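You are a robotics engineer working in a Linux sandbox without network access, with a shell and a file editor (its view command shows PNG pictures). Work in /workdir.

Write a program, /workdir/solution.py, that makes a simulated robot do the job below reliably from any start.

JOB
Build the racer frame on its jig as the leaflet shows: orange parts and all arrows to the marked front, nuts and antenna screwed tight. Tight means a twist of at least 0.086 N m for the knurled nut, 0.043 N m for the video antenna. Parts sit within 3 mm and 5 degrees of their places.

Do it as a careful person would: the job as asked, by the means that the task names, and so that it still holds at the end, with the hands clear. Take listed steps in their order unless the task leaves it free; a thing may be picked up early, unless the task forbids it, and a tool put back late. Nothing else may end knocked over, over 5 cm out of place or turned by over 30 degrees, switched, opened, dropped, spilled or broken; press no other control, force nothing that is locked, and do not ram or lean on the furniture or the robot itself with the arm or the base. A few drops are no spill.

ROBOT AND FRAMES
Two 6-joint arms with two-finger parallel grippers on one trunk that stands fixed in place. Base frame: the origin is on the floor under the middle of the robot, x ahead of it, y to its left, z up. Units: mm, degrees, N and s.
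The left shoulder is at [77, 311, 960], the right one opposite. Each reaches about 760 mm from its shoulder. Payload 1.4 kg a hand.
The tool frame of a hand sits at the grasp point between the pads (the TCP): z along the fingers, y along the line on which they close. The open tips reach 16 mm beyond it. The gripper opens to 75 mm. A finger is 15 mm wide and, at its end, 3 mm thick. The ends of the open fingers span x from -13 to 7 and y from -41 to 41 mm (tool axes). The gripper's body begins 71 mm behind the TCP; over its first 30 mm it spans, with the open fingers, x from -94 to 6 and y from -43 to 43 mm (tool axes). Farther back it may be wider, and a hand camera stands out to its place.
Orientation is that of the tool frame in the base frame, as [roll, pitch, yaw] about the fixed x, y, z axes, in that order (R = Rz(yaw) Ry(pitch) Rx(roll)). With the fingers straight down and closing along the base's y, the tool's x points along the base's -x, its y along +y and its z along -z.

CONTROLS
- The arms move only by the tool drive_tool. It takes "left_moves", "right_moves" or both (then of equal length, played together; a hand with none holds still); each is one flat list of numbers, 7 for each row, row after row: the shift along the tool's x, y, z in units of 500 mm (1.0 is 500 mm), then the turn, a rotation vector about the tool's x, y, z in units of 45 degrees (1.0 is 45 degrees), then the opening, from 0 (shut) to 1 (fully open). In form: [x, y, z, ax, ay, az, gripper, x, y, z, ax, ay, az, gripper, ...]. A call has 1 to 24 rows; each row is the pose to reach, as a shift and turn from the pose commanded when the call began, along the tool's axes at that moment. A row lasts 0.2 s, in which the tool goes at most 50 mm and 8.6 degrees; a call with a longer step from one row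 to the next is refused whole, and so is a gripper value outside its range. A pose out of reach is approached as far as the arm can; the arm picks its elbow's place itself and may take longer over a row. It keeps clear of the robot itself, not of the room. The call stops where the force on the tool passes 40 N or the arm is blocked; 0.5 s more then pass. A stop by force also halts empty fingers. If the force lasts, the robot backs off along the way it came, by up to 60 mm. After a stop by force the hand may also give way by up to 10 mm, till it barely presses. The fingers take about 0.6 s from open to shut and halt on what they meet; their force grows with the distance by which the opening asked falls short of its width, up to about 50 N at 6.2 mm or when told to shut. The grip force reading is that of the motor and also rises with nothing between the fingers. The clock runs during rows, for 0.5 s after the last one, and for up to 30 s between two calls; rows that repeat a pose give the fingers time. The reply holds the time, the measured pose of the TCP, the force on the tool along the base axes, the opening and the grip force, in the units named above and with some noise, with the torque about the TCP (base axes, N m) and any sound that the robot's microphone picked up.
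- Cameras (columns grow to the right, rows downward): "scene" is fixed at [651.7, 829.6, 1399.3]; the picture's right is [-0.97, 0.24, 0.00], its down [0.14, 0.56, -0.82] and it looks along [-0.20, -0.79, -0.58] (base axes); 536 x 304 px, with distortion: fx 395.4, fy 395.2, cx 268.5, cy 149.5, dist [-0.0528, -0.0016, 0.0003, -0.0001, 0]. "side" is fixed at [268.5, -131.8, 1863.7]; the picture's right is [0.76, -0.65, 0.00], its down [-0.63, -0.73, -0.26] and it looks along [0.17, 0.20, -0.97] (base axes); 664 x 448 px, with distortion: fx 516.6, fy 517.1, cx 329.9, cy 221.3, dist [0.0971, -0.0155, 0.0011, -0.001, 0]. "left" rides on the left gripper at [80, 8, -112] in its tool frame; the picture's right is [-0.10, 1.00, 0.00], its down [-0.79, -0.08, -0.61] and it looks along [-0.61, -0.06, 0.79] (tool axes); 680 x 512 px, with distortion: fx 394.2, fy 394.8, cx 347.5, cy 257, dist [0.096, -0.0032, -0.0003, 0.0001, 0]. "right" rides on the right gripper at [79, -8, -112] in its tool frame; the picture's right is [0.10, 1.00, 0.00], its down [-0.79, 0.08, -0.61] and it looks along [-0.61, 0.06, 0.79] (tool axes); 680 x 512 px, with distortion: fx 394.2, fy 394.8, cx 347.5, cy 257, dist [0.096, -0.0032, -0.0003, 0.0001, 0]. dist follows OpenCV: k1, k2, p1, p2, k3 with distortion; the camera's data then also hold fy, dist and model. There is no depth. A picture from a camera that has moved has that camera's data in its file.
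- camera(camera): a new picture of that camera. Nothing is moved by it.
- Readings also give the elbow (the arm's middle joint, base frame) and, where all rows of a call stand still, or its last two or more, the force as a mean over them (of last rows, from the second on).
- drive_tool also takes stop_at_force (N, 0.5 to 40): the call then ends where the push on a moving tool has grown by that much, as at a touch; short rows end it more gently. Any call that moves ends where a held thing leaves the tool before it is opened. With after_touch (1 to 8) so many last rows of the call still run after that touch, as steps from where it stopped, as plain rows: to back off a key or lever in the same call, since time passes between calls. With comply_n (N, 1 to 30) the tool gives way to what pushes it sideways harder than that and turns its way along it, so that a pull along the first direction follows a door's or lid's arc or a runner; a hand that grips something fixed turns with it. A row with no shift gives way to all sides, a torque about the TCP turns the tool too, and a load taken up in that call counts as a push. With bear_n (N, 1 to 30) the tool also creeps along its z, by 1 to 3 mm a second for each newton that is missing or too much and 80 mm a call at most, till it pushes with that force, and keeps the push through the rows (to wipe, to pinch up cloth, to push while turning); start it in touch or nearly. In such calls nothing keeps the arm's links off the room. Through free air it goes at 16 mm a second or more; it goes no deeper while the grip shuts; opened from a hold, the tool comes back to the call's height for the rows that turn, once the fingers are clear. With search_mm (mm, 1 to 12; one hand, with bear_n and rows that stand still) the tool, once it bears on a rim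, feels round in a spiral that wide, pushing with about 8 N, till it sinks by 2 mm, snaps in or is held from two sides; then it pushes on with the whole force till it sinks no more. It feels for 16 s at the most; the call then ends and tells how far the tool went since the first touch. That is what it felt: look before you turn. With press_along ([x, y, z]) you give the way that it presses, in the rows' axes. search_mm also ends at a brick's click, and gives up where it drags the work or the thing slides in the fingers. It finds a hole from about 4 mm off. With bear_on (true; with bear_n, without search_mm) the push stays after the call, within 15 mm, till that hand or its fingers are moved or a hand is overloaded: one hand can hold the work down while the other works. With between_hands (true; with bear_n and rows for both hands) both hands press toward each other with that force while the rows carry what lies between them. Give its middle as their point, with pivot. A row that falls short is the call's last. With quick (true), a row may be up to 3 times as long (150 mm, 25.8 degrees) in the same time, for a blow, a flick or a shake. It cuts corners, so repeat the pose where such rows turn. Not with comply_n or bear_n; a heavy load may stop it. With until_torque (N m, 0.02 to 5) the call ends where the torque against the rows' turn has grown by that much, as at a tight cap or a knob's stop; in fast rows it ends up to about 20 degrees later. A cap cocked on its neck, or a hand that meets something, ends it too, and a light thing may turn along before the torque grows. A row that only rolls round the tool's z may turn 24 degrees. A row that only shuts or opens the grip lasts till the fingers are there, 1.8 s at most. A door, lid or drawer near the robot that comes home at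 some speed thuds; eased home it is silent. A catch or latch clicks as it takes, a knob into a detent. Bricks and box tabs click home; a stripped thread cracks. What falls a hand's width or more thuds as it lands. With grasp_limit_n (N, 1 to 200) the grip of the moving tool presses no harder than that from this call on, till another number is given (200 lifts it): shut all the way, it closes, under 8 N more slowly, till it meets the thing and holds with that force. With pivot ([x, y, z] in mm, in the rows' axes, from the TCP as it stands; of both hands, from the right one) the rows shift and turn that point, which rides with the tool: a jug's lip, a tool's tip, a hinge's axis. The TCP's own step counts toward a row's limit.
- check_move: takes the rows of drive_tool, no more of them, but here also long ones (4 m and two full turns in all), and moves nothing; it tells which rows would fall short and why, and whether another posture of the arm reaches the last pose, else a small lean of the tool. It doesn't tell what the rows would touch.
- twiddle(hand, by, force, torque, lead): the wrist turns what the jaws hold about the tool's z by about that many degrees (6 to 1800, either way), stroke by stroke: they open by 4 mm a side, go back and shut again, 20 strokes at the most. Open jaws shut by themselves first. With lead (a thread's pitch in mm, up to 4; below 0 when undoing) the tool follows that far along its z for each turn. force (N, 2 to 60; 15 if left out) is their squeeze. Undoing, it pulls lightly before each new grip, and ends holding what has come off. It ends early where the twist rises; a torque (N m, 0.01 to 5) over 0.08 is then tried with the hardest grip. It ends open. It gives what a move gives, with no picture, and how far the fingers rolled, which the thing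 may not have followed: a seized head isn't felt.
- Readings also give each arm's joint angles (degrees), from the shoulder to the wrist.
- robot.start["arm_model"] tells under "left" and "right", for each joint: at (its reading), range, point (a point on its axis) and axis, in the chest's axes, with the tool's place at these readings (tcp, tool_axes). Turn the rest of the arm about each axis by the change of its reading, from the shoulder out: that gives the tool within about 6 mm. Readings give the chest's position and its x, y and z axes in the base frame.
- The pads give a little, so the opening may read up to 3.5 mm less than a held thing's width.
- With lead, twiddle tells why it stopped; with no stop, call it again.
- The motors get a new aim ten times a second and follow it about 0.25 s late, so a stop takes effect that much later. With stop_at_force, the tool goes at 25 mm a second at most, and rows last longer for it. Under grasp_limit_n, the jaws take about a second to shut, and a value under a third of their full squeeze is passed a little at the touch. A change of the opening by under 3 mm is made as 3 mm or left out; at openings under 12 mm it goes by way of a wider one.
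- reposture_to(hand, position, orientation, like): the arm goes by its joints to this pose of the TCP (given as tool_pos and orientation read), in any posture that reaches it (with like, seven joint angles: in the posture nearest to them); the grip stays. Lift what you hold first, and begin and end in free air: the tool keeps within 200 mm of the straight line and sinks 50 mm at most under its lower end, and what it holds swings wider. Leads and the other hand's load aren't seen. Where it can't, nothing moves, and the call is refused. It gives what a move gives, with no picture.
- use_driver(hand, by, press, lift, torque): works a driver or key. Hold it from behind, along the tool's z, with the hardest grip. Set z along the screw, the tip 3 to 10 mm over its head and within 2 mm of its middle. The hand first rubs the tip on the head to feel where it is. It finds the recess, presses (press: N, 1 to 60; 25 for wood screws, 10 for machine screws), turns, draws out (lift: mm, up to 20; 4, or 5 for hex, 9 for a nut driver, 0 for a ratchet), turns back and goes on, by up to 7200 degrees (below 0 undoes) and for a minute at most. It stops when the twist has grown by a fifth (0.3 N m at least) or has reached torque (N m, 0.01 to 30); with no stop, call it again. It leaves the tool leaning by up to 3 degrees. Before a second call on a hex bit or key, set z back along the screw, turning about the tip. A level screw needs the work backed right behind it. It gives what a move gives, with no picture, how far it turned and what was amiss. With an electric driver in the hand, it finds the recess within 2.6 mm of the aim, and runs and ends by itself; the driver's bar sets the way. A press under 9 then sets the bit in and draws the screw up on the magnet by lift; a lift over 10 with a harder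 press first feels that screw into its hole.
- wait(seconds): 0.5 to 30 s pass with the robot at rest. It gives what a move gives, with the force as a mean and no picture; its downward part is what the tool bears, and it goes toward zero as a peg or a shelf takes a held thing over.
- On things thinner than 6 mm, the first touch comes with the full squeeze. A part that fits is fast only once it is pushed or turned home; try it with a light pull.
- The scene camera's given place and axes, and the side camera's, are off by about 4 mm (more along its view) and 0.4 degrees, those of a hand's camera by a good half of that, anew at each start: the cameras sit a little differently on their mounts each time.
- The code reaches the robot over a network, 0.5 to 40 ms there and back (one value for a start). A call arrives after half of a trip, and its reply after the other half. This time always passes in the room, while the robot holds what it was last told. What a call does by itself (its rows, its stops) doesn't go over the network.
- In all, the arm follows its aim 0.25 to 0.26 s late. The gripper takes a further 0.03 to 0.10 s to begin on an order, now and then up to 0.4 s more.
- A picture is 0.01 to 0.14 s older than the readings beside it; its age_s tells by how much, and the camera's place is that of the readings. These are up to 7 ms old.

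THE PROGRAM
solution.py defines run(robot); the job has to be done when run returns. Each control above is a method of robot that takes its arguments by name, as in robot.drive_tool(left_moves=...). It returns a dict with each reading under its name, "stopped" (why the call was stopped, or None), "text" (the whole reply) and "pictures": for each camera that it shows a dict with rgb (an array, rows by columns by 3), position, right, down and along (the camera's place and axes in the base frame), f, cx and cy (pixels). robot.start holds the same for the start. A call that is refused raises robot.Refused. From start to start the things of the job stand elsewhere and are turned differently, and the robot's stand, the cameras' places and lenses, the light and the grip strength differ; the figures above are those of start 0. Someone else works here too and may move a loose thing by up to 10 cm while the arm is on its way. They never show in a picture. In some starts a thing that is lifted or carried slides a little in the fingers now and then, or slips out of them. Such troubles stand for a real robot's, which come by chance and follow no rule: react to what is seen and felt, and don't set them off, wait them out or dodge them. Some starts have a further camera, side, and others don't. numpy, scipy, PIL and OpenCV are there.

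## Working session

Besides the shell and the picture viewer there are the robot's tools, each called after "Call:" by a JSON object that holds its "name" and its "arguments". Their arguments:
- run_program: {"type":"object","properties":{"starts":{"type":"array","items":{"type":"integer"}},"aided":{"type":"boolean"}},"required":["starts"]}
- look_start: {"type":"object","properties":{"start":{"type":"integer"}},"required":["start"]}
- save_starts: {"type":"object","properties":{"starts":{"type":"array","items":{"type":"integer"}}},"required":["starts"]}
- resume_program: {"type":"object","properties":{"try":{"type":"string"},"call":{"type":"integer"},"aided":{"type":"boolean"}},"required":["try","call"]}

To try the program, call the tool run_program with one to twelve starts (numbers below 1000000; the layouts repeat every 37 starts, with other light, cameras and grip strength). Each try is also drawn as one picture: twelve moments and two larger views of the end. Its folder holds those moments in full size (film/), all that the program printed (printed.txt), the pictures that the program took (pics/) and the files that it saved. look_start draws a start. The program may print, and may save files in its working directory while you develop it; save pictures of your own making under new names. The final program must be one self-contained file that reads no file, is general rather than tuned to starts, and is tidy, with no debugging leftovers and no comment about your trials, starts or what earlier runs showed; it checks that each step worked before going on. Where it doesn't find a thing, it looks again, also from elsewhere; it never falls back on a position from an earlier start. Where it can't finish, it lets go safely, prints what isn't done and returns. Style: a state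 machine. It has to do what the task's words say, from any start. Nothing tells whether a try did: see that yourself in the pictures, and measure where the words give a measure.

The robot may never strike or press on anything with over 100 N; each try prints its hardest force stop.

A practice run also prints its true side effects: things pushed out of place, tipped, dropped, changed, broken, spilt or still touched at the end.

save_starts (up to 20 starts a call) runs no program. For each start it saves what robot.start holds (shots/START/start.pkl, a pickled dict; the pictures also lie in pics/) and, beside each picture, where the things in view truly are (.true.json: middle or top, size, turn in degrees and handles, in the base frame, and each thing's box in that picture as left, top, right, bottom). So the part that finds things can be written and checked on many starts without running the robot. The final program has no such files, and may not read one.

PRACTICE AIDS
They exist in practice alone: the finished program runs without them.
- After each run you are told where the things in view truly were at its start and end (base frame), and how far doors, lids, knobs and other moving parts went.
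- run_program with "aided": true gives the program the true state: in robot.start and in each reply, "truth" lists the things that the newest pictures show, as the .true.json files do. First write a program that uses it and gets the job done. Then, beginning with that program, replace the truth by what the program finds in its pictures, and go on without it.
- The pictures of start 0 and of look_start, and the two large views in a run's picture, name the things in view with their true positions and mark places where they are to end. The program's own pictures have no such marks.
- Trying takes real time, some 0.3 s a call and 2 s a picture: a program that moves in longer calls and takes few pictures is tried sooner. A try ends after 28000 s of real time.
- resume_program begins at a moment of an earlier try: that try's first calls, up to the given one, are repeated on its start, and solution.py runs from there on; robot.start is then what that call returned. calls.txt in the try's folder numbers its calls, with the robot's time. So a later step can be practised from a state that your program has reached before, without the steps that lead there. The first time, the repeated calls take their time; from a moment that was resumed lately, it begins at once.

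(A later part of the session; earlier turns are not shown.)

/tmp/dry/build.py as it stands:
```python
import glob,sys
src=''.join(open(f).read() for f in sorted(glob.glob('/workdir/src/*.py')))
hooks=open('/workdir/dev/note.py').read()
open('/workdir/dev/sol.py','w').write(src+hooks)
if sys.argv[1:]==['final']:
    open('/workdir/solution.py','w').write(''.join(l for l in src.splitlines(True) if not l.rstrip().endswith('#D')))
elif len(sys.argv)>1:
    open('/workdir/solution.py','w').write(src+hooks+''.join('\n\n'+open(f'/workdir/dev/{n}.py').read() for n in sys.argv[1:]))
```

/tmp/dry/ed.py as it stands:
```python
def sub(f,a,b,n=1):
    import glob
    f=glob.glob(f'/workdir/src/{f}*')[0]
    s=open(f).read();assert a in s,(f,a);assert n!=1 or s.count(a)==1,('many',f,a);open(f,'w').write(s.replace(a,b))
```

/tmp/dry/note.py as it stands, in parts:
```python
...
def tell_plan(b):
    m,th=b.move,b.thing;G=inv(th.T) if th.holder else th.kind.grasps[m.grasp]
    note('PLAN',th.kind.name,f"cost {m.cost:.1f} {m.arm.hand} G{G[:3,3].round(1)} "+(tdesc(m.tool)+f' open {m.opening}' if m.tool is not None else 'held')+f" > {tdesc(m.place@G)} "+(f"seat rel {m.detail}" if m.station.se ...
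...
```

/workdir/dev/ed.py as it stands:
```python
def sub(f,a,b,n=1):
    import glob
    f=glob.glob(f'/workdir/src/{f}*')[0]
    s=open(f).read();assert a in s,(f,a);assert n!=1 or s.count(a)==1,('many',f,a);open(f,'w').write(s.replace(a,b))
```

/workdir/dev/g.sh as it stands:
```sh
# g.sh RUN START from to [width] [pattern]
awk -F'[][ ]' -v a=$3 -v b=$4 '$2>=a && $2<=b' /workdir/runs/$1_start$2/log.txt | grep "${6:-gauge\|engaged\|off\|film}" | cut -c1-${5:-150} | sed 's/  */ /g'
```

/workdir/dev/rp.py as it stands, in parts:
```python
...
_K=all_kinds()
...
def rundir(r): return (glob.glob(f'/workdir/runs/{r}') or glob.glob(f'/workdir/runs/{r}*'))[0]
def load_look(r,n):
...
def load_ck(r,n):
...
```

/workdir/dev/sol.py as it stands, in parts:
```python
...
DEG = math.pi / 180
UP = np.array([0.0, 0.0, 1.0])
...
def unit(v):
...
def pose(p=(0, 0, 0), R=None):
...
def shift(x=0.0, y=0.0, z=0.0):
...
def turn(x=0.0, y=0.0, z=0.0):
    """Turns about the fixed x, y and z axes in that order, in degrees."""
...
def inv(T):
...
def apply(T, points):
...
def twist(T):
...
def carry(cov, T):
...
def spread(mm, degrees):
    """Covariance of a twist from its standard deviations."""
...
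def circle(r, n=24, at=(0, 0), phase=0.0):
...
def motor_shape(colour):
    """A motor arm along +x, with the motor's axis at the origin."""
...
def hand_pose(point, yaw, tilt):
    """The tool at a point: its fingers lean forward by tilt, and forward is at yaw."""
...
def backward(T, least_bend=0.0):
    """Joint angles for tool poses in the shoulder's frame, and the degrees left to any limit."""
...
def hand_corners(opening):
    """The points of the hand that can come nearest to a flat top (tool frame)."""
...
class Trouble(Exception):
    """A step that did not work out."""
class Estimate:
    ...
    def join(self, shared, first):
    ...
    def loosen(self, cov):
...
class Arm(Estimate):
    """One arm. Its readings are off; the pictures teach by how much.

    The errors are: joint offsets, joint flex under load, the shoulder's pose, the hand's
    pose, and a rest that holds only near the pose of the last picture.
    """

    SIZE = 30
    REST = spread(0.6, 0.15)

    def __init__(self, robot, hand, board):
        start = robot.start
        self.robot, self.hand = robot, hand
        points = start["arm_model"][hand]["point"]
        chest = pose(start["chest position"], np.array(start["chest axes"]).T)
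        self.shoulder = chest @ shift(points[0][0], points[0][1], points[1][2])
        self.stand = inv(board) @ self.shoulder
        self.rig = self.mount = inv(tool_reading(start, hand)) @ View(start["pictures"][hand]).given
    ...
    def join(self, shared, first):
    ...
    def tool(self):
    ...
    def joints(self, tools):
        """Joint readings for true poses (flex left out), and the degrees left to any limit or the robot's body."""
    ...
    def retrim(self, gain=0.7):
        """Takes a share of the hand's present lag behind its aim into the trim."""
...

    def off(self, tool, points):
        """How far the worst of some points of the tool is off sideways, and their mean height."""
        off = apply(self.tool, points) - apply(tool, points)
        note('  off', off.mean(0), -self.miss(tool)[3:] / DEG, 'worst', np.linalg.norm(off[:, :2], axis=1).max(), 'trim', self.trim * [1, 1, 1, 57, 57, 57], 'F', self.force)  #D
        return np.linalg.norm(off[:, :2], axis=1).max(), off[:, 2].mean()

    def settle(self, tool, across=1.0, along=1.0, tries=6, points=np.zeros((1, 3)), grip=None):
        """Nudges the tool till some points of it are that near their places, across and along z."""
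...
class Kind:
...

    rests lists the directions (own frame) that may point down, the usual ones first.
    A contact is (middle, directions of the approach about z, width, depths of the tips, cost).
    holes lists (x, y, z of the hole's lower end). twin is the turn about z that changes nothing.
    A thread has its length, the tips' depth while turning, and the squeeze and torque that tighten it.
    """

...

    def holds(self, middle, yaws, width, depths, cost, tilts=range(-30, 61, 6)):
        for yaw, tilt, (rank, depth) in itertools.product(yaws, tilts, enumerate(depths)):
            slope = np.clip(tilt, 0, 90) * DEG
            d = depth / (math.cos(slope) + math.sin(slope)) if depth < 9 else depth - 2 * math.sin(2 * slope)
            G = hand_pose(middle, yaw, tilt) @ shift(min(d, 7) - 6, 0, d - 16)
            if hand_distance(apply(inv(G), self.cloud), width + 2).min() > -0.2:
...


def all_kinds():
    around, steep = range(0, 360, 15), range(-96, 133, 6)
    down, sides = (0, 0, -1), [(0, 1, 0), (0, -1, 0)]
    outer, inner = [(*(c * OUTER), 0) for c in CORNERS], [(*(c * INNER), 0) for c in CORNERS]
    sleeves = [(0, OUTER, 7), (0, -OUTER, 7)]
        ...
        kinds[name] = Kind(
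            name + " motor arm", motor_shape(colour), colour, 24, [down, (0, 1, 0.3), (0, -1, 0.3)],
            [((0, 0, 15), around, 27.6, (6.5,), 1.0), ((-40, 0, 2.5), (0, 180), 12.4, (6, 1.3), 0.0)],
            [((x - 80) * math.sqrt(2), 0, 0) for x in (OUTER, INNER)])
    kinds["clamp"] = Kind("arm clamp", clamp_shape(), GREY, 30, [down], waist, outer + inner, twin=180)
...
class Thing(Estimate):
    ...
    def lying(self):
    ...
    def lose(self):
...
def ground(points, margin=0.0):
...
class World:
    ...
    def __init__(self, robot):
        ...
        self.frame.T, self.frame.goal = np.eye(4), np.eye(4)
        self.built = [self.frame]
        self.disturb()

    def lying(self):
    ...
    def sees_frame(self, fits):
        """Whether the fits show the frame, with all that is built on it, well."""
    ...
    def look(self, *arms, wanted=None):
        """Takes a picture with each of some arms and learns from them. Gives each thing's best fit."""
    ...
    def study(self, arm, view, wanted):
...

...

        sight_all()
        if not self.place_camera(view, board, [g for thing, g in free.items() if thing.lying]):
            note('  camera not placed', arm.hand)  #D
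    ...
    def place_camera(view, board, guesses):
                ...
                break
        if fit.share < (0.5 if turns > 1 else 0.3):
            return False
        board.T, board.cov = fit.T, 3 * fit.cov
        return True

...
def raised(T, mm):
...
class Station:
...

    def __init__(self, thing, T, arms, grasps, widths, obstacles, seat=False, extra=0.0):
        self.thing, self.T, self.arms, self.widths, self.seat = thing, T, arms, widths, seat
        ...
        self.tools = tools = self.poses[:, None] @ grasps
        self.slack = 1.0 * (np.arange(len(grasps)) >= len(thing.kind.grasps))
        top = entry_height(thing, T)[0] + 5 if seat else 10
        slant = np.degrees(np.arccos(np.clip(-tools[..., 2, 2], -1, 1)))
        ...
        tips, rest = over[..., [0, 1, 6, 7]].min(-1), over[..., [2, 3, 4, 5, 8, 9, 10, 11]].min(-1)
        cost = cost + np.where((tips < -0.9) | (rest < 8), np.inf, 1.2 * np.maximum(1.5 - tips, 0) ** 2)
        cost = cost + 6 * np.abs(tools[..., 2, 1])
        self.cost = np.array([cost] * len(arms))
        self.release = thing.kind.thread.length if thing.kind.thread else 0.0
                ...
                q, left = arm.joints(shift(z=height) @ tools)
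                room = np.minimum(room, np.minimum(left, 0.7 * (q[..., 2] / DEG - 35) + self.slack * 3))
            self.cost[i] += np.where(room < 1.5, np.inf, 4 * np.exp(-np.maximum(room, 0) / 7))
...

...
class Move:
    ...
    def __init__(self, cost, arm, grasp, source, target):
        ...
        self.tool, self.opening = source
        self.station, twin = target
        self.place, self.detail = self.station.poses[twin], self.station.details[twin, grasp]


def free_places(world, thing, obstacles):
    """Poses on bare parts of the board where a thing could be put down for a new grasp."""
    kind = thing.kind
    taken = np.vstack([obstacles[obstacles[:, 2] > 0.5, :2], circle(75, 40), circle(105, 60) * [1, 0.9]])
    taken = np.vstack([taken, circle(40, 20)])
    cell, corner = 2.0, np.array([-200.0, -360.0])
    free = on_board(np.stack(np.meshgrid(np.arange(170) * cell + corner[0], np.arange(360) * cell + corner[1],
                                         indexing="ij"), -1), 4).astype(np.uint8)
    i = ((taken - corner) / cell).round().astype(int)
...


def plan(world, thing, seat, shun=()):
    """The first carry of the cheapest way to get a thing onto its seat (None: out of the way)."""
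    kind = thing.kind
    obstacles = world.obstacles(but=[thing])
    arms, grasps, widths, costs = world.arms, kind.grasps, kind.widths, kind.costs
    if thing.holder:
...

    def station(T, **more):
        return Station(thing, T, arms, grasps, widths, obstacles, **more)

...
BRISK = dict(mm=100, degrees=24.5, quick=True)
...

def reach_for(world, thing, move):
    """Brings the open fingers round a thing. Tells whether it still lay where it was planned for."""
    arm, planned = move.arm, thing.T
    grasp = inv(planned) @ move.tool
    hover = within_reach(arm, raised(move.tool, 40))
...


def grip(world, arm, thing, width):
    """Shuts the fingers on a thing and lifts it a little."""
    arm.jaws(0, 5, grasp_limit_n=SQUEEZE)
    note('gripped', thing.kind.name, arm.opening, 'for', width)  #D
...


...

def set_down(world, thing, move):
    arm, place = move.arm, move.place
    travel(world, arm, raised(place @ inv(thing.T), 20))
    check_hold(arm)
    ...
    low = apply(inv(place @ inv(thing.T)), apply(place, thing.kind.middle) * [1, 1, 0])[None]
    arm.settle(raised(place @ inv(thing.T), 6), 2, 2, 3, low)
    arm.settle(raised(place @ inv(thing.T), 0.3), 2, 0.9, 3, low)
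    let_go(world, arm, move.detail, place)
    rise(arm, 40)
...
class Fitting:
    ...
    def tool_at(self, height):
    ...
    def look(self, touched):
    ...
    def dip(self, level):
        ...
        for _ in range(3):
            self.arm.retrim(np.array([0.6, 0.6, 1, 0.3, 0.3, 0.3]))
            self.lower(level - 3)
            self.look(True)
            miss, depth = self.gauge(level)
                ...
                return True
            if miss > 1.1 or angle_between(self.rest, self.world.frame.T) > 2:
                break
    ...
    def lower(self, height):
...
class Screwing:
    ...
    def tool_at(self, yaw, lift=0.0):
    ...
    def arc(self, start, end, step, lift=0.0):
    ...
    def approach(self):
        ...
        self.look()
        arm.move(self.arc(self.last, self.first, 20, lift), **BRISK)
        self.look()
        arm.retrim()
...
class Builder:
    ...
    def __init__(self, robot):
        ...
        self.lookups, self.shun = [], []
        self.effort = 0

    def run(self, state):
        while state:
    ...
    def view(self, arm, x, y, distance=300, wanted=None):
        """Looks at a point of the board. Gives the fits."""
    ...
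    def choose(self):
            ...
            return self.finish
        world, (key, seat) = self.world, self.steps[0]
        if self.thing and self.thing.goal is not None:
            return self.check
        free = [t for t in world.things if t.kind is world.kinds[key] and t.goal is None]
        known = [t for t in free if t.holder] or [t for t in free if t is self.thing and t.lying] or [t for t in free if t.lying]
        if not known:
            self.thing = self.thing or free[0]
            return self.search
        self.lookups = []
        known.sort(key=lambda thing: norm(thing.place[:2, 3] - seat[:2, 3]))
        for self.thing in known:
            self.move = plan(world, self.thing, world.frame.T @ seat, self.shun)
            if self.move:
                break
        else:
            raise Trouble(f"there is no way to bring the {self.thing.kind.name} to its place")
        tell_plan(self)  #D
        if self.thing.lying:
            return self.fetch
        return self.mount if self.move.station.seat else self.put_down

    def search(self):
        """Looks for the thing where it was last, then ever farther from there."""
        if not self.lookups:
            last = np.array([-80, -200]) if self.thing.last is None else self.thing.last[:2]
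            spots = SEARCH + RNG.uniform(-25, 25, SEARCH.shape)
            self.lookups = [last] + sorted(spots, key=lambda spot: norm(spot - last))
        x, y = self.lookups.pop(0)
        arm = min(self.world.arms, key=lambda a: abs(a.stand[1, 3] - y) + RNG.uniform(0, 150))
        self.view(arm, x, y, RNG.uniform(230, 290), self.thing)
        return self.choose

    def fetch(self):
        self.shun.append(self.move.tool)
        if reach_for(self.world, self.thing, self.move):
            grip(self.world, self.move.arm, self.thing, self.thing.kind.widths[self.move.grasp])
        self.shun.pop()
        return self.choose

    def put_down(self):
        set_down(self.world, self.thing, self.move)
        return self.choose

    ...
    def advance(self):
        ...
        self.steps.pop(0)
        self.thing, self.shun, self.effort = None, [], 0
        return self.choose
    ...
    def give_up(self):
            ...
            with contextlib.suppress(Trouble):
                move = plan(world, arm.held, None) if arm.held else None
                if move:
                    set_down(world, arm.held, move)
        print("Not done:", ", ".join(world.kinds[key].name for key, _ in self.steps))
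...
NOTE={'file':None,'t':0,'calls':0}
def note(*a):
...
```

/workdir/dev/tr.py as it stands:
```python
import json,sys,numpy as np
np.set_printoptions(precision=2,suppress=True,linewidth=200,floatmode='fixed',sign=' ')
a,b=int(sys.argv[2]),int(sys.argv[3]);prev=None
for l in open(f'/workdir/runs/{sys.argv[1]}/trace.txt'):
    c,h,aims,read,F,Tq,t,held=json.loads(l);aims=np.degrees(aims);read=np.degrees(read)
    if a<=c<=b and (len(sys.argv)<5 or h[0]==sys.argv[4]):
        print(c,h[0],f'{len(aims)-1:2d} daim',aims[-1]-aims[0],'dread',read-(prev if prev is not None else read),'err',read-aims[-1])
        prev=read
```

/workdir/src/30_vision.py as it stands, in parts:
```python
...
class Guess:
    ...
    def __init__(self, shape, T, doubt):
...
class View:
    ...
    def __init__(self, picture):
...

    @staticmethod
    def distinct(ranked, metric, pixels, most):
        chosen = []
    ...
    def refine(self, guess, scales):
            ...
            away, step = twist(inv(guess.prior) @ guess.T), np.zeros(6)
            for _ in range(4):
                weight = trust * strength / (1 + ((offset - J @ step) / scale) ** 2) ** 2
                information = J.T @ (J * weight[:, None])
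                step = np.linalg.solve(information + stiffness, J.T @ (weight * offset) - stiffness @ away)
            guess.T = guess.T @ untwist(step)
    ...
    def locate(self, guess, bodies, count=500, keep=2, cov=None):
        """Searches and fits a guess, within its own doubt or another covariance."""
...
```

```bash
cd /workdir/dev && grep -E '^\[(79[6-9]|80[0-9]) ' ../runs/024_start31/log.txt | grep film && cat > t50.py <<'E'
from rp import *
NOTE['print']=0
r=sys.argv[1];ns=sorted(int(f[-7:-4]) for f in glob.glob(rundir(r)+'/l[0-9]*.pkl'))
for n in [n for n in ns if int(sys.argv[2])<=n<=int(sys.argv[3])][::int(sys.argv[4])]:
    w,arms,wanted=load_look(r,n)
    w.built=[w.frame]+[t for t in w.things if t.goal is not None and t.lying and t is not wanted and not t.kind.thread]
    w.frame.kind.holes=np.array([[0,0,19.]])
    before=twist(w.frame.T);t0=time.process_time();fits=w.look(*arms,wanted=wanted)
    print(n,len(arms),'frame',before*[1,1,1,57,57,57],'>',twist(w.frame.T)*[1,1,1,57,57,57],w.sees_frame(fits),f'{time.process_time()-t0:.1f}s',' '.join(f'{t.kind.name[:3]}{g.share:.2f}' for t,g in fits.items() if t.goal is not None))
E
python3 t50.py 024_start31 335 345 1; python3 t50.py 024_start16 100 280 12
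```

```text
[796 856]   film 346
[799 867]   film 347
[801 870]   film 348
[804 875]   film 349
[805 875]   film 350
[807 877]   film 351
[809 884]   film 352
336 2 frame [-0.36 -0.5   0.22 -0.03 -0.01 -0.09] > [-0.18 -0.25  0.08 -0.06  0.02 -0.05] True 0.8s bot0.74 blu0.71 blu0.47 arm0.75 top0.79 tai0.82 ora0.66 ora0.56 spe0.48 fli0.51 cam0.74
338 1 frame [-0.25 -0.2   0.    0.07  0.   -0.01] > [-0.34 -0.03 -0.05  0.08 -0.   -0.07] True 0.5s bot0.73 ora0.75 ora0.50 blu0.72 blu0.37 arm0.86 top0.92 spe0.49 fli0.67 cam0.79 tai0.85 knu0.93
339 1 frame [-0.33  0.09  0.09  0.19 -0.02 -0.02] > [-0.36  0.26  0.05  0.17  0.   -0.05] True 0.6s bot0.75 ora0.87 ora0.43 blu0.86 blu0.56 arm0.81 top0.87 spe0.45 fli0.62 cam0.57 tai0.74 knu0.90
340 1 frame [-0.44  0.33  0.03  0.12 -0.   -0.12] > [-0.44  0.33  0.03  0.12 -0.   -0.12] False 0.8s bot0.33 ora0.14 blu0.26 arm0.27 top0.26 spe0.23 fli0.19 cam0.14 tai0.11 knu0.33
341 1 frame [-0.3  -0.08  0.15 -1.26  0.13  1.57] > [-1.2  -0.82 -0.09 -1.82  0.1   0.36] True 0.4s bot0.99 ora0.56 blu0.42 top0.87 tai0.68 knu0.95
342 1 frame [-1.25  0.01 -0.12 -0.35 -0.33 -0.16] > [-1.33  0.05 -0.21 -0.22 -0.32 -0.49] True 0.3s bot0.99 ora0.60 blu0.43 top0.87 tai0.70 knu0.89
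343 1 frame [-1.45 -0.07 -0.11 -0.24 -0.26 -0.3 ] > [-0.88  0.32 -0.17 -0.03 -0.07 -0.19] True 0.7s bot0.72 ora0.61 ora0.74 blu0.65 blu0.57 arm0.72 top0.88 spe0.51 fli0.63 cam0.56 tai0.82 knu0.81
344 1 frame [-0.95  0.93 -0.66  0.1  -0.04 -0.06] > [-1.71  1.21 -1.17  0.04  0.06 -0.26] True 0.5s bot0.92 ora0.62 blu0.44 top0.77 fli0.67 cam0.56 tai0.64 knu0.92
345 1 frame [-1.64  1.41 -1.14  0.05  0.14 -0.05] > [-0.45  1.53 -0.25  0.18  0.18 -0.21] True 0.4s bot0.99 ora0.60 blu0.35 top0.84 knu0.95
100 2 frame [ 0.15  0.14 -0.2  -0.06  0.14  0.03] > [ 0.21  0.05 -0.04 -0.09  0.04  0.01] True 1.1s bot0.80 ora0.71 blu0.76 blu0.75
123 1 frame [ 0.05  0.23  0.03  0.05  0.13 -0.  ] > [ 0.05  0.23  0.04  0.04  0.12 -0.  ] False 0.3s 
143 1 frame [-0.03  0.04  0.22 -0.   -0.04 -0.1 ] > [-0.02  0.04  0.17  0.07 -0.05 -0.07] True 1.3s bot0.69 ora0.54 ora0.57 blu0.61 arm0.76
161 1 frame [-0.11  0.23  0.12  0.09 -0.02 -0.2 ] > [-0.13  0.22  0.1   0.09 -0.03 -0.22] True 0.4s bot0.65 ora0.65 blu0.67
179 1 frame [-0.24  0.19  0.15  0.05 -0.07 -0.16] > [-0.24  0.19  0.14  0.06 -0.07 -0.16] False 0.2s 
199 1 frame [-0.39  0.16 -0.02  0.15 -0.01 -0.14] > [-0.39  0.16 -0.02  0.15 -0.01 -0.14] False 0.3s 
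219 2 frame [-0.21 -0.13  0.42  0.   -0.27 -0.17] > [-0.31 -0.03  0.39  0.03 -0.21 -0.08] True 1.0s bot0.67 ora0.76 ora0.70 blu0.72 blu0.84 arm0.74 spe0.50 tai0.70 fli0.61
239 2 frame [-0.15 -0.48  0.05  0.02 -0.02 -0.35] > [-0.32 -0.05  0.42 -0.22  0.01 -0.33] True 1.2s bot0.68 ora0.81 ora0.84 blu0.81 blu0.70 arm0.79 spe0.62 cam0.75 tai0.72 fli0.57
259 2 frame [-0.2  -0.27  0.06 -0.07 -0.15 -0.13] > [-0.11 -0.37  0.25 -0.14 -0.11 -0.19] True 1.0s bot0.66 ora0.78 ora0.73 blu0.75 arm0.79 top0.69 spe0.54 fli0.62 cam0.73 tai0.86 blu0.63
272 1 frame [-0.57 -0.3   0.32  0.35  0.26 -0.47] > [-0.57 -0.3   0.32  0.35  0.26 -0.47] False 0.1s 
```

```bash
cd /workdir/dev && python3 t50.py 024_start31 346 353 1; cd ..; python3 dev/m.py 024_start31 2 0.6 347 348 349 340; sh dev/g.sh 024 31 797 805 250 'look\|off\|stopped'
```

```text
346 1 frame [-0.53  1.42 -0.19 -0.03  0.24  0.  ] > [-0.34  1.29 -0.13 -0.17  0.12 -0.07] True 0.3s bot0.99 ora0.59 blu0.35 top0.86 knu0.94
347 1 frame [-0.65  1.34 -0.06  0.05  0.31  0.07] > [-0.61  1.13 -0.02  0.02  0.17 -0.13] True 0.5s bot0.75 ora0.89 ora0.60 blu0.82 blu0.38 arm0.84 top0.85 spe0.50 fli0.67 cam0.62 tai0.75 knu0.92
348 1 frame [-0.74  1.72 -0.61  0.03  0.28 -0.25] > [-1.18  0.65 -1.18  0.1   0.35 -0.28] False 0.8s bot0.21 ora0.27 blu0.36 top0.29 spe0.45 fli0.21 cam0.17 tai0.22 knu0.91
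349 1 frame [-7.65  4.1  -7.89  0.69  1.57 -0.09] > [-3.    2.72 -4.32  0.66  0.28 -3.19] True 0.6s bot0.40 ora0.59 blu0.55 top0.73 knu0.90
350 1 frame [-7.16  5.33 -8.09  1.31  1.28 -0.05] > [-7.09  5.38 -8.11  1.36  1.23 -0.05] False 0.6s bot0.36 ora0.28 blu0.25 top0.21 knu0.90
351 1 frame [-6.6   6.69 -8.35  1.75  1.43 -0.09] > [-6.54  6.69 -8.34  1.75  1.41 -0.09] False 0.2s 
352 1 frame [-6.72  6.76 -8.39  1.54  1.47  0.13] > [ 0.17  0.55 -1.08  0.44 -0.48  0.01] True 0.7s bot0.70 blu0.61 blu0.73 arm0.76 top0.64 spe0.67 fli0.63 tai0.72
353 1 frame [  8.44  -2.21  -6.82  -8.66 -11.59  -0.68] > [  8.84  -2.26  -6.43  -8.96 -12.55  -1.32] False 0.7s bot0.30 blu0.30 blu0.49 arm0.32 top0.19 spe0.37 tai0.32
[798 867] off [-0.71 -0.87 2.25] [0.07 0.42 0.16] worst 1.12 trim [0. 0. 0. 0. 0. 0.] F [-0.2 0. 0.6]
[799 867] look left board 0.70 258 moved [ 0.57 -0.16 0.31 0.01 -0.02 0.07] botto:0.53/0.4/232 orang:0.53/0.5/32 orang:0.76/1.0/108 blue :0.81/0.2/98 blue :0.65/0.5/298 arm c:0.79/0.4/174 top p:0.86/0.5/456 speed:0.46/0.2/288 fligh:0.65/0.1/315 ca
[800 870] stopped left None [ 1.46 -26. -9.17 0.15 -0. 0.13]
[801 870] look left board 0.26 302 moved [-0.51 1.4 -0.59 0.23 0.09 0.04] botto:0.52/0.0/104 orang:0.59/1.0/239 blue :0.51/0.0/54 arm c:0.28/0.2/15 top p:0.28/0.4/445 speed:0.41/0.0/49 fligh:0.22/0.6/126 camer:0.22/0.3/166 tail :0.36/0.0/108 knu
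[802 873] stopped left None [ -3.72 -13.03 -5.79 0.11 -0. 0.09]
[804 875] look left board 0.83 351 moved [ 0.11 -0.25 0.38 -0.19 -0.17 -0.03] botto:0.47/0.0/20 orang:0.54/1.0/95 blue :0.64/0.2/129 top p:0.82/0.5/119 knurl:0.89/0.8/80
[805 875] look left board 0.84 352 moved [ 0.05 0.04 -0.17 -0.01 -0.01 0.02] botto:0.44/0.0/43 orang:0.57/1.0/104 blue :0.62/0.6/149 top p:0.84/0.5/139 knurl:0.86/0.8/80
```

View /workdir/view/m.png

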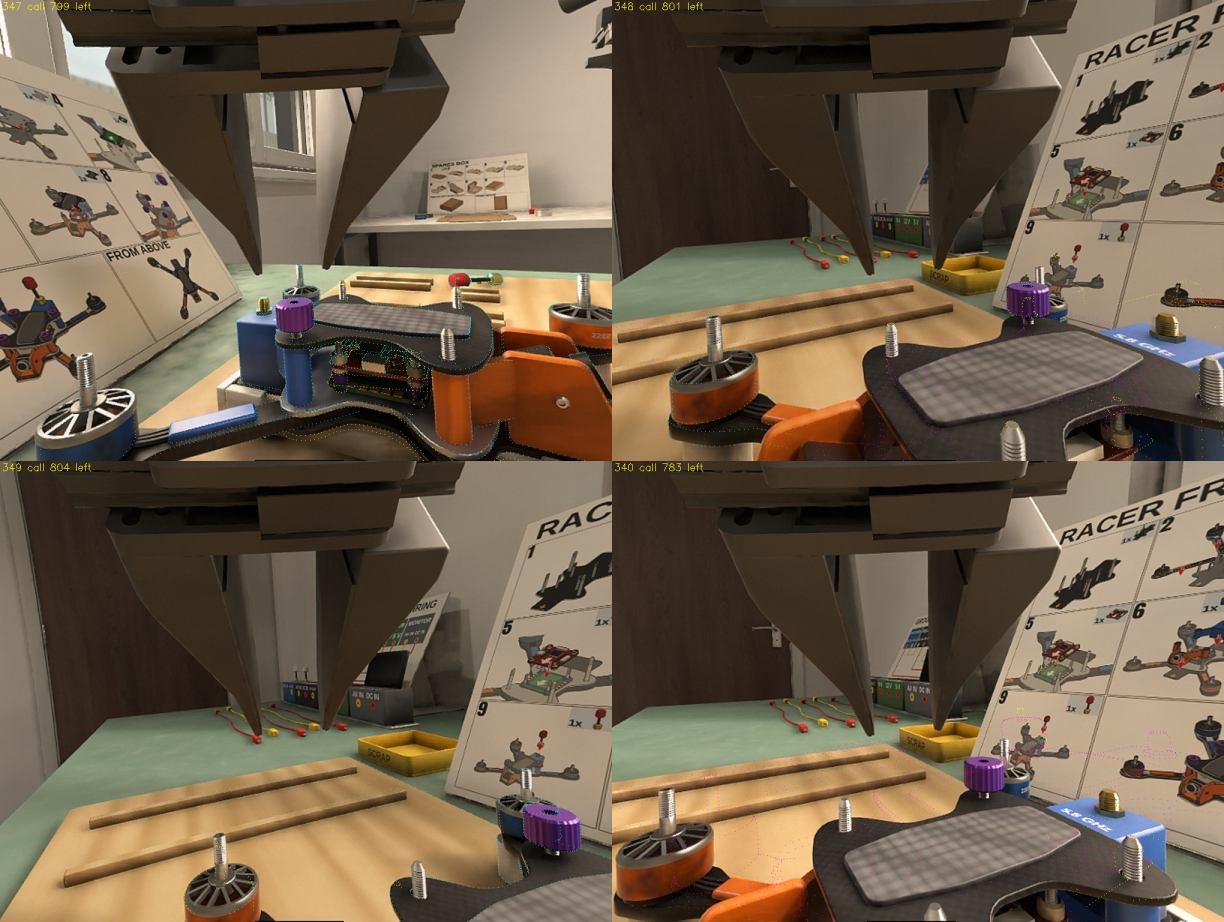

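```bash
cd /workdir && cat > /tmp/e2.py <<'E'
import sys;sys.path.insert(0,'/workdir/dev')
from ed import sub
sub('60','''        if not self.place_camera(view, board, [g for thing, g in free.items() if thing.lying]):''','''        if not self.place_camera(arm, view, board, [g for thing, g in free.items() if thing.lying]):''')
sub('60','''    @staticmethod
    def place_camera(view, board, guesses):''','''    @staticmethod
    def place_camera(arm, view, board, guesses):''')
sub('60','''        if fit.share < (0.5 if turns > 1 else 0.3):
            return False
''','''        if fit.share < 0.45:
            other = view.locate(scene, None, 12000, 3, board.doubt + carry(arm.ASTRAY, inv(arm.mount @ board.T)))
            if other.share > max(fit.share + 0.12, 0.5):
                note('  astray', arm.hand, fit.share, other.share, twist(arm.mount @ board.T @ inv(arm.mount @ other.T)) * [1, 1, 1, 57, 57, 57])  #D
                fit = other
                arm.loosen(block_diag(np.zeros((24, 24)), arm.ASTRAY))
        if fit.share < (0.5 if turns > 1 else 0.36):
            return False
''')
sub('40','''    REST = spread(0.6, 0.15)
''','''    REST, ASTRAY = spread(0.6, 0.15), spread(6, 1.5)
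''')
E
python3 /tmp/e2.py; python3 dev/build.py; cd dev; sed -i "s/NOTE\['print'\]=0/NOTE['print']=0\n_n=note\ndef note(*a):\n    if 'astray' in a[0] or 'jumped' in a[0] or 'not placed' in a[0]: print(*a)/" t50.py; python3 t50.py 024_start31 340 340 1;python3 t50.py 024_start31 348 348 1; python3 - <<'E'
from rp import *
for n in (340,348):
    w,arms,wanted=load_look('024_start31',n);a=arms[0];print(backward(a.read)[0]/DEG,backward(a.read)[1], a.errors[:12]/DEG)
E
python3 tr.py 024_start31 779 785 l
```

```text
340 1 frame [-0.44  0.33  0.03  0.12 -0.   -0.12] > [-0.36 -0.66 -0.68 -0.16  0.12 -0.29] False 1.4s bot0.32 ora0.13 blu0.28 arm0.21 top0.26 spe0.20 fli0.21 cam0.16 tai0.10 knu0.39
348 1 frame [-0.74  1.72 -0.61  0.03  0.28 -0.25] > [-0.73  1.64 -0.61 -0.11  0.18 -0.15] True 0.9s bot0.84 ora0.54 blu0.25 arm0.78 top0.79 spe0.51 fli0.61 cam0.50 tai0.65 knu0.88
[-31.28  74.62  28.01  89.38  46.61  97.86] -1.9911993546894329 [ 0.03  0.48 -0.58 -2.3   0.45  3.63  0.    0.06  0.06  0.2   0.62 -0.01]
[-31.06  72.    32.16  89.25  45.97 100.66] -1.2491802027985917 [ 0.02  0.49 -0.4  -2.42  0.48  3.69  0.    0.05  0.05  0.32  0.55 -0.01]
780 l 15 daim [  3.37 -20.18  47.26 -50.05  -6.60  24.47] dread [ 0.00  0.00  0.00  0.00  0.00  0.00] err [-0.05 -0.42 -0.48  0.37  0.06 -0.11]
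782 l 11 daim [-17.53  29.06 -55.74  86.18  76.27 154.70] dread [-17.91  29.23 -56.25  74.41  79.69 136.63] err [ -0.43  -0.25  -0.99 -11.41   3.48 -18.18]
784 l  9 daim [ 0.65  1.03  0.99 10.14 -3.84 18.09] dread [ 0.12 -3.37  7.74 -2.48 -0.73  4.03] err [ -0.52  -4.41   6.75 -12.62   3.11 -14.07]
785 l  5 daim [ -0.39 -10.18  10.91  -0.30  -0.09   0.55] dread [ -0.20 -10.49  11.23  -0.45   0.02   0.49] err [ 0.19 -0.31  0.32 -0.15  0.11 -0.06]
```

```bash
cd /workdir/dev && python3 - <<'E'
from rp import *
for r,c in(('024_start3',306),):
    b=load_ck(r,c);t=b.thing;print(t.T, t.T[2,:3])
import glob
print([f[-10:] for f in sorted(glob.glob(rundir('024_start3')+'/ck03*'))])
for c in (321,):
    pass
E
grep -E '^\[(27[4-9]|28[0-2]) ' ../runs/024_start11/log.txt | grep -E 'film|TRUTH' | cut -c1-400; grep -E '^\[(30[4-9]|31[0-9]) ' ../runs/024_start3/log.txt | grep -E 'film|TRUTH' | cut -c1-200
```

```text
[[  -0.74   -0.09   -0.67 -113.89]
 [   0.67    0.03   -0.74  136.57]
 [   0.09   -1.      0.04   16.04]
 [   0.      0.      0.      1.  ]] [ 0.09 -1.    0.04]
['ck0300.pkl', 'ck0302.pkl', 'ck0304.pkl', 'ck0306.pkl', 'ck0312.pkl', 'ck0321.pkl', 'ck0329.pkl', 'ck0342.pkl', 'ck0372.pkl', 'ck0383.pkl']
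[278 344]   film 99
[278 344]   film 100
[278 344] TRUTH bottom 0.2,-0.5,-0.1,0d; orange -1.2,1.9,-7.7,-2d tilt78/103; orange 2.0,1.4,0.1,0d; blue m -2.6,2.0,0.1,0d; blue m -2.2,-2.2,-0.1,0d; arm cl 0.0,0.1,-0.1,0d; top pl -0.0,0.0,-0.3,-0d; speed  0.3,0.0,0.1,-0d; flight 0.3,-0.0,-0.1,-0d; camera 0.3,-0.1,0.2,-2d tilt26/26; tail m -0.0,-0.5,0.6,-1d; knurle -0.0,-0.1,-0.3; knurle -0.3,0.2,-0.0; knurle -0.2,0.1,-0.2; knurle -0.2,0.2,-0.2;
[281 350]   film 101
[281 350]   film 102
[281 350] TRUTH bottom 0.2,-0.5,-0.0,0d; orange -1.0,2.5,-8.2,-2d tilt78/104; orange 2.0,1.3,0.1,0d; blue m -2.6,1.9,0.1,0d; blue m -2.1,-2.3,0.0,0d; arm cl 0.0,0.1,-0.1,0d; top pl -0.0,0.0,-0.3,-0d; speed  0.3,0.0,0.1,-0d; flight 0.3,-0.0,-0.1,-0d; camera 0.3,-0.1,0.2,-2d tilt26/26; tail m -0.0,-0.5,0.6,-1d; knurle -0.0,-0.1,-0.3; knurle -0.3,0.2,-0.0; knurle -0.2,0.1,-0.2; knurle -0.3,0.2,-0.2; 
[304 296]   film 102
[304 296] TRUTH bottom 0.1,-0.1,0.1,-0d; orange 0.1,2.6,0.0,0d; orange -0.5,2.5,0.0,0d; blue m -2.5,2.0,0.0,-0d; speed  0.1,-0.2,-1.5,-0d; flight 0.4,-1.2,2.9,-0d; camera -0.9,-0.4,0.7,0d; tail m -0.5
[306 298]   film 103
[306 298] TRUTH bottom 0.1,-0.2,0.0,-0d; orange 0.1,2.7,0.0,0d; orange -0.2,2.6,0.3,0d; blue m -2.5,2.0,-0.0,-0d; blue m 1.1,-1.8,1.8,1d tilt90/88; speed  0.6,-0.8,-1.2,-0d; flight -0.2,0.4,2.4,0d; ca
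[309 311]   film 104
[311 313]   film 105
[312 315] TRUTH bottom 0.1,-0.2,0.0,-0d; orange 0.0,2.7,-0.0,0d; orange -0.5,2.4,0.4,0d; blue m -2.5,2.0,-0.0,-0d; blue m 2.2,-1.8,-0.1,-0d tilt90/90; speed  0.7,-0.8,-1.2,-0d; flight -0.2,0.4,2.4,0d;
[314 318]   film 106
[316 320]   film 107
[318 322]   film 108
```

```bash
cd /workdir && python3 - <<'E'
import cv2,numpy as np
a=[cv2.imread(f) for f in ('runs/024_start11/f099.jpg','runs/024_start11/f101.jpg','runs/024_start3/f103.jpg','runs/024_start3/f105.jpg')]
a=[cv2.resize(x,None,fx=.75,fy=.75,interpolation=cv2.INTER_AREA) for x in a]
cv2.imwrite('view/m.png',np.vstack([np.hstack(a[:2]),np.hstack(a[2:])]))
E
```

```text
(no output)
```

View /workdir/view/m.png

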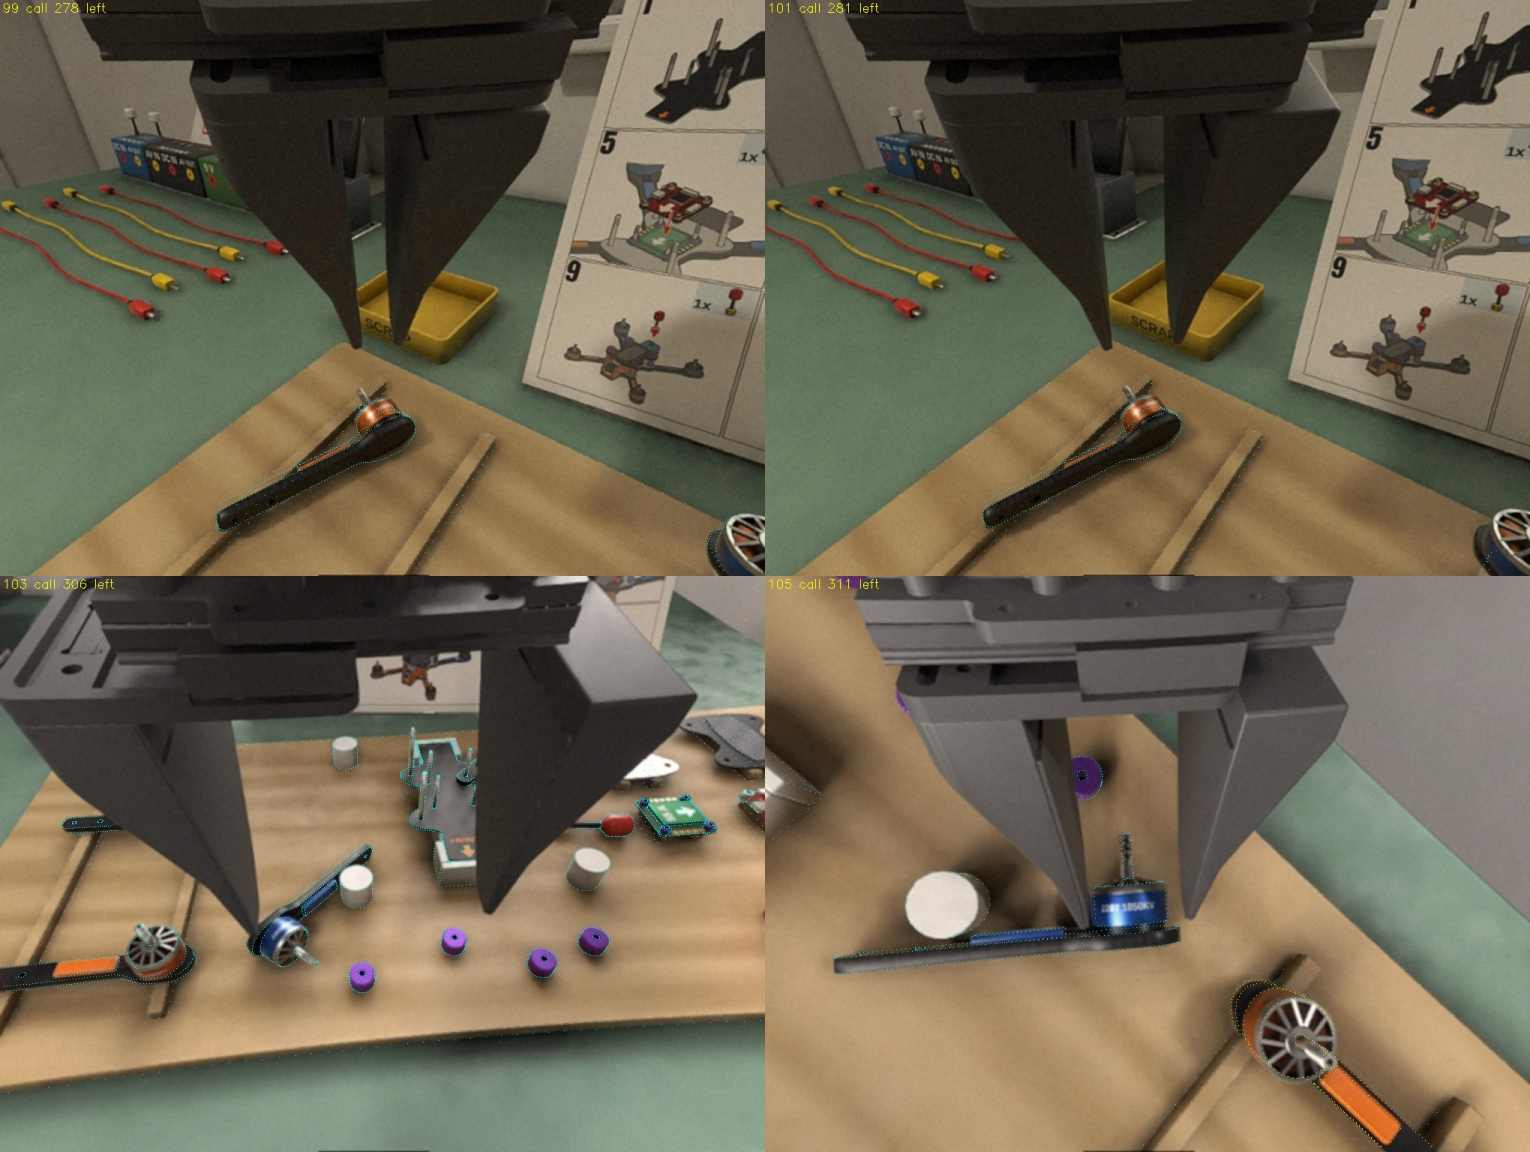

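```bash
cd /workdir && cat > /tmp/e3.py <<'E'
import sys;sys.path.insert(0,'/workdir/dev')
from ed import sub
sub('50','''    def holds(self, middle, yaws, width, depths, cost, tilts=range(-30, 61, 6)):
''','''    def holds(self, middle, yaws, width, depths, cost, tilts=range(-30, 61, 6), roll=0):
''')
sub('50','''            G = hand_pose(middle, yaw, tilt) @ shift(''','''            G = pose(middle) @ turn(x=roll) @ hand_pose((0, 0, 0), yaw, tilt) @ shift(''')
sub('50','''    A contact is (middle, directions of the approach about z, width, depths of the tips, cost).
''','''    A contact is (middle, directions of the approach about z, width, depths of the tips, cost),
    and may add the fingers' leans and a roll about x for a part on its side.
''')
sub('50','''            name + " motor arm", motor_shape(colour), colour, 24, [down, (0, 1, 0.3), (0, -1, 0.3)],
            [((0, 0, 15), around, 27.6, (6.5,), 1.0), ((-40, 0, 2.5), (0, 180), 12.4, (6, 1.3), 0.0)],
''','''            name + " motor arm", motor_shape(colour), colour, 24, [down] + [(-0.09, y, z) for z in (-0.03, 0.5) for y in (1, -1)],
            [((0, 0, 15), around, 27.6, (6.5,), 1.0), ((-40, 0, 2.5), (0, 180), 12.4, (6, 1.3), 0.0),
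             ((0, 0, 15), (75, 90, 105, 255, 270, 285), 27.6, (6.5,), 1.5, range(66, 139, 6)),
             ((0, 0, 15), (75, 90, 105, 255, 270, 285), 27.6, (6.5,), 1.5, range(-90, -35, 6))]
            + [((-42, 0, 3.9), (0, 180), 7.8, (4,), 1.5, range(-30, 61, 6), roll) for roll in (90, -90)],
''')
sub('50','''    down, sides = (0, 0, -1), [(0, 1, 0), (0, -1, 0)]
''','''    down = (0, 0, -1)
''')
# planner
sub('70','''    def __init__(self, thing, T, arms, grasps, widths, obstacles, seat=False, extra=0.0):''','''    def __init__(self, thing, T, arms, grasps, widths, obstacles, slack, seat=False, extra=0.0):''')
sub('70','''        self.slack = 1.0 * (np.arange(len(grasps)) >= len(thing.kind.grasps))
''','''        taken = np.arange(len(grasps)) >= len(thing.kind.grasps)
        self.slack = 1.0 * taken + slack
''')
sub('70','''        cost = cost + np.where((tips < -0.9) | (rest < 8), np.inf, 1.2 * np.maximum(1.5 - tips, 0) ** 2)
        cost = cost + 6 * np.abs(tools[..., 2, 1])
''','''        lift = np.clip(np.maximum(0.5 - tips, 8.5 - rest), 0, 9) * taken * (not seat)
        cost = cost + np.where((tips + lift < -0.9) | (rest + lift < 8), np.inf, 1.2 * np.maximum(1.5 - tips - lift, 0) ** 2)
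        cost = cost + 6 * np.abs(tools[..., 2, 1]) + 0.5 * lift
''')
sub('70','''0.7 * (q[..., 2] / DEG - 35) + self.slack * 3))''','''0.7 * (q[..., 2] / DEG - 35) + taken * 3))''')
sub('70','''        self.station, twin = target
''','''        self.station, twin = target
        self.thing = self.station.thing
''')
sub('70','''def free_places(world, thing, obstacles):
    """Poses on bare parts of the board where a thing could be put down for a new grasp."""
    kind = thing.kind
    taken = np.vstack([obstacles[obstacles[:, 2] > 0.5, :2], circle(75, 40), circle(105, 60) * [1, 0.9]])
    taken = np.vstack([taken, circle(40, 20)])
''','''def free_places(world, thing, obstacles):
    """Poses on bare parts of the board where a thing could be put down for a new grasp."""
    kind = thing.kind
    taken = [obstacles[obstacles[:, 2] > 0.5, :2], circle(40, 20), circle(75, 40), circle(105, 60) * [1, 0.9]]
    if world.kept_clear is not None:
        taken += [circle(r, 60, world.kept_clear) for r in (15, 30, 45, 60, 75)]
    taken = np.vstack(taken)
''')
sub('70','''def plan(world, thing, seat, shun=()):
    """The first carry of the cheapest way to get a thing onto its seat (None: out of the way)."""
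    kind = thing.kind
    obstacles = world.obstacles(but=[thing])
''','''def plan(world, thing, seat, shun=(), slack=0.0, without=()):
    """The first carry of the cheapest way to get a thing onto its seat (None: out of the way).

    Grasps like those in shun cost more; slack lets the hand come that much nearer to other things.
    """
    kind = thing.kind
    obstacles = world.obstacles(but=[thing, *without])
''')
sub('70','''grasps, widths, obstacles, **more)''','''grasps, widths, obstacles, slack, **more)''')
sub('60','''        self.built = [self.frame]
''','''        self.built, self.kept_clear = [self.frame], None
''')
sub('75','''    arm.settle(raised(place @ inv(thing.T), 6), 2, 2, 3, low)
    arm.settle(raised(place @ inv(thing.T), 0.3), 2, 0.9, 3, low)
''','''    corners = apply(place @ inv(thing.T), hand_corners(move.detail))
    lift = max(0.3, (np.where(hand_corners(0)[:, 2] > 0, 0.5, 7) - corners[:, 2] + ground(corners, 3)).max())
    arm.settle(raised(place @ inv(thing.T), lift + 6), 2, 2, 3, low)
    arm.settle(raised(place @ inv(thing.T), lift), 2, 0.9, 3, low)
''')
sub('75','''def set_down(world, thing, move):
    arm, place = move.arm, move.place
''','''def set_down(world, move):
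    arm, thing, place = move.arm, move.thing, move.place
''')
sub('75','''def reach_for(world, thing, move):
    """Brings the open fingers round a thing. Tells whether it still lay where it was planned for."""
    arm, planned = move.arm, thing.T
''','''def reach_for(world, move):
    """Brings the open fingers round a thing. Tells whether it still lay where it was planned for."""
    arm, thing, planned = move.arm, move.thing, move.thing.T
''')
sub('75','''def grip(world, arm, thing, width):
    """Shuts the fingers on a thing and lifts it a little."""
''','''def grip(world, move):
    """Shuts the fingers on a thing and lifts it a little."""
    arm, thing, width = move.arm, move.thing, move.thing.kind.widths[move.grasp]
''')
# fitting
sub('75','''        for _ in range(4):
            self.arm.settle(''','''        for _ in range(4):
            if min(self.arm.joints(self.tool_at(h))[1] for h in (level + 4, level - 4)) < 0:
                raise Trouble(f"the {self.thing.kind.name} is out of reach of its pins in this grasp")
            self.arm.settle(''')
sub('75','''            self.arm.retrim(np.array([0.6, 0.6, 1, 0.3, 0.3, 0.3]))
            self.lower(level - 3)
''','''            self.arm.trim_for_descent()
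            self.lower(level - 2.7)
''')
sub('75','''            if miss > 1.1 or angle''','''            if miss > (1.1 if depth > -1 else 1.5) or angle''')
sub('40','''    def off(self, tool, points):
''','''    def trim_for_descent(self):
        """Sets the trim for a short way down, on which the joints' drag leaves the hand high and a little far out."""
        self.retrim(1)
        outward = unit((self.tool[:3, 3] - self.stand[:3, 3]) * [1, 1, 0])
        across = self.trim[:3] * [1, 1, 0] - outward * (self.trim[:3] @ outward)
        self.trim = 0.78 * self.trim + np.r_[0.15 * across - 0.6 * outward - 1.8 * UP, 0, 0, 0]

    def off(self, tool, points):
''')
sub('75','''        arm.move(self.arc(self.last, self.first, 20, lift), **BRISK)
''','''        arm.move(self.arc(self.last, self.first, 20, lift), hold=1, **BRISK)
''')
# job
sub('80','''        world, (key, seat) = self.world, self.steps[0]
        if self.thing and self.thing.goal is not None:
            return self.check
''','''        world, (key, seat) = self.world, self.steps[0]
        for arm in world.arms:
            if arm.held and arm.held.kind is not world.kinds[key]:
                return self.carry(plan(world, arm.held, None))
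        world.kept_clear = None
        if self.thing and self.thing.goal is not None:
            return self.check
''')
sub('80','''        for self.thing in known:
            self.move = plan(world, self.thing, world.frame.T @ seat, self.shun)
            if self.move:
                break
        else:
            raise Trouble(f"there is no way to bring the {self.thing.kind.name} to its place")
        tell_plan(self)  #D
        if self.thing.lying:
            return self.fetch
        return self.mount if self.move.station.seat else self.put_down
''','''        for self.thing in known:
            move = plan(world, self.thing, world.frame.T @ seat, self.shun, min(self.blocks // 2, 2))
            if move:
                return self.carry(move)
        return self.make_way

    def carry(self, move):
        if move is None:
            raise Trouble("there is no place to put a thing down")
        self.move = move
        tell_plan(self)  #D
        return self.fetch if move.thing.lying else self.mount if move.station.seat else self.put_down

    def make_way(self):
        """With no way to the seat: puts the thing down, looks for it anew, or clears a neighbour away."""
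        world, thing = self.world, self.thing
        note('NOTE make way', thing.kind.name, self.blocks)  #D
        self.blocks += 1
        self.effort += 3
        if thing.holder:
            return self.carry(plan(world, thing, None, slack=min(self.blocks // 2, 2)))
        if self.blocks % 2 == 0:
            tree = cKDTree(apply(thing.T, thing.kind.cloud))
            gaps = {t: tree.query(apply(t.T, t.kind.cloud))[0].min() for t in world.lying() if t.goal is None and t is not thing}
            near = sorted((t for t in gaps if gaps[t] < 45), key=gaps.get)
            if near and plan(world, thing, world.frame.T @ self.steps[0][1], without=near):
                world.kept_clear = apply(thing.T, thing.kind.middle)[:2]
                for move in filter(None, (plan(world, t, None) for t in near)):
                    return self.carry(move)
        thing.lose()
        return self.search
''')
sub('80','''        if reach_for(self.world, self.thing, self.move):
            grip(self.world, self.move.arm, self.thing, self.thing.kind.widths[self.move.grasp])
''','''        if reach_for(self.world, self.move):
            grip(self.world, self.move)
''')
sub('80','set_down(self.world, self.thing, self.move)','set_down(self.world, self.move)')
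sub('80','set_down(world, arm.held, move)','set_down(world, move)')
sub('80','plan(world, arm.held, None) if arm.held else None','plan(world, arm.held, None, slack=2) if arm.held else None')
sub('80','''        self.effort = 0

''','''        self.effort = self.blocks = 0

''')
sub('80','''self.thing, self.shun, self.effort = None, [], 0''','''self.thing, self.shun, self.effort, self.blocks = None, [], 0, 0''')
E
python3 /tmp/e3.py; sed -i 's/m,th=b.move,b.thing;/m,th=b.move,b.move.thing;/' dev/note.py; python3 dev/build.py; cd dev; cat t41.py; python3 - <<'E'
from rp import *
print({k:len(v.grasps) for k,v in _K.items()})
import rp
w,arms,wanted=load_look('024_start11',99);w.built=[w.frame];w.frame.kind.holes=np.array([[0,0,19.]]);t0=time.time()
w.look(*arms,wanted=wanted);print(time.time()-t0,[t for t in w.robot.truth if 'orange' in t['name']])
E
```

```text
import sys;sys.path.insert(0,'dev')
from fake import *
for s in map(int,sys.argv[1:]):
    w=fake_world(s)
    for key,seat in STEPS[:7]:
        th=[t for t in w.things if t.kind is w.kinds[key] and t.goal is None][0];th.T=seat;th.goal=seat
    th=[t for t in w.things if t.kind is w.kinds['tail']][0];k=th.kind;mid=apply(th.T,k.middle)
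    obs=w.obstacles(but=[th]);seat=STEPS[7][1]
    for ri in (2,3):
      for yaw in range(0,360,30):
        rest=k.rests[ri];T=shift(mid[0],mid[1],-11)@turn(z=yaw)@pose(-apply(rest,k.middle)*[1,1,0])@rest
        zd=np.degrees(np.arctan2(T[1,2],T[0,2]));th.T=T;out=f'{s} rest {ri} stud {zd:.0f} '
        if abs(wrap(zd-180))>40: continue
        t0=time.time()
        for n in range(5):
            m=plan(w,th,seat)
            if m is None: out+='NONE';break
            G=th.kind.grasps[m.grasp];out+=(f" [{m.cost:.1f} {m.arm.hand[0]} w{th.kind.widths[m.grasp]:.0f} {tdesc(m.tool)}>{tdesc(m.place@G)} l{lean(m.place):.0f} "+(f"rel{m.detail}]" if m.station.seat else f"@{m.place[0,3]:.0f},{m.place[1,3]:.0f}]"))
            th.T=m.place
            if m.station.seat: break
        print(out,round(time.time()-t0),flush=True)Traceback (most recent call last):
  File "<stdin>", line 2, in <module>
NameError: name '_K' is not defined. Did you mean: 'TK'?
```

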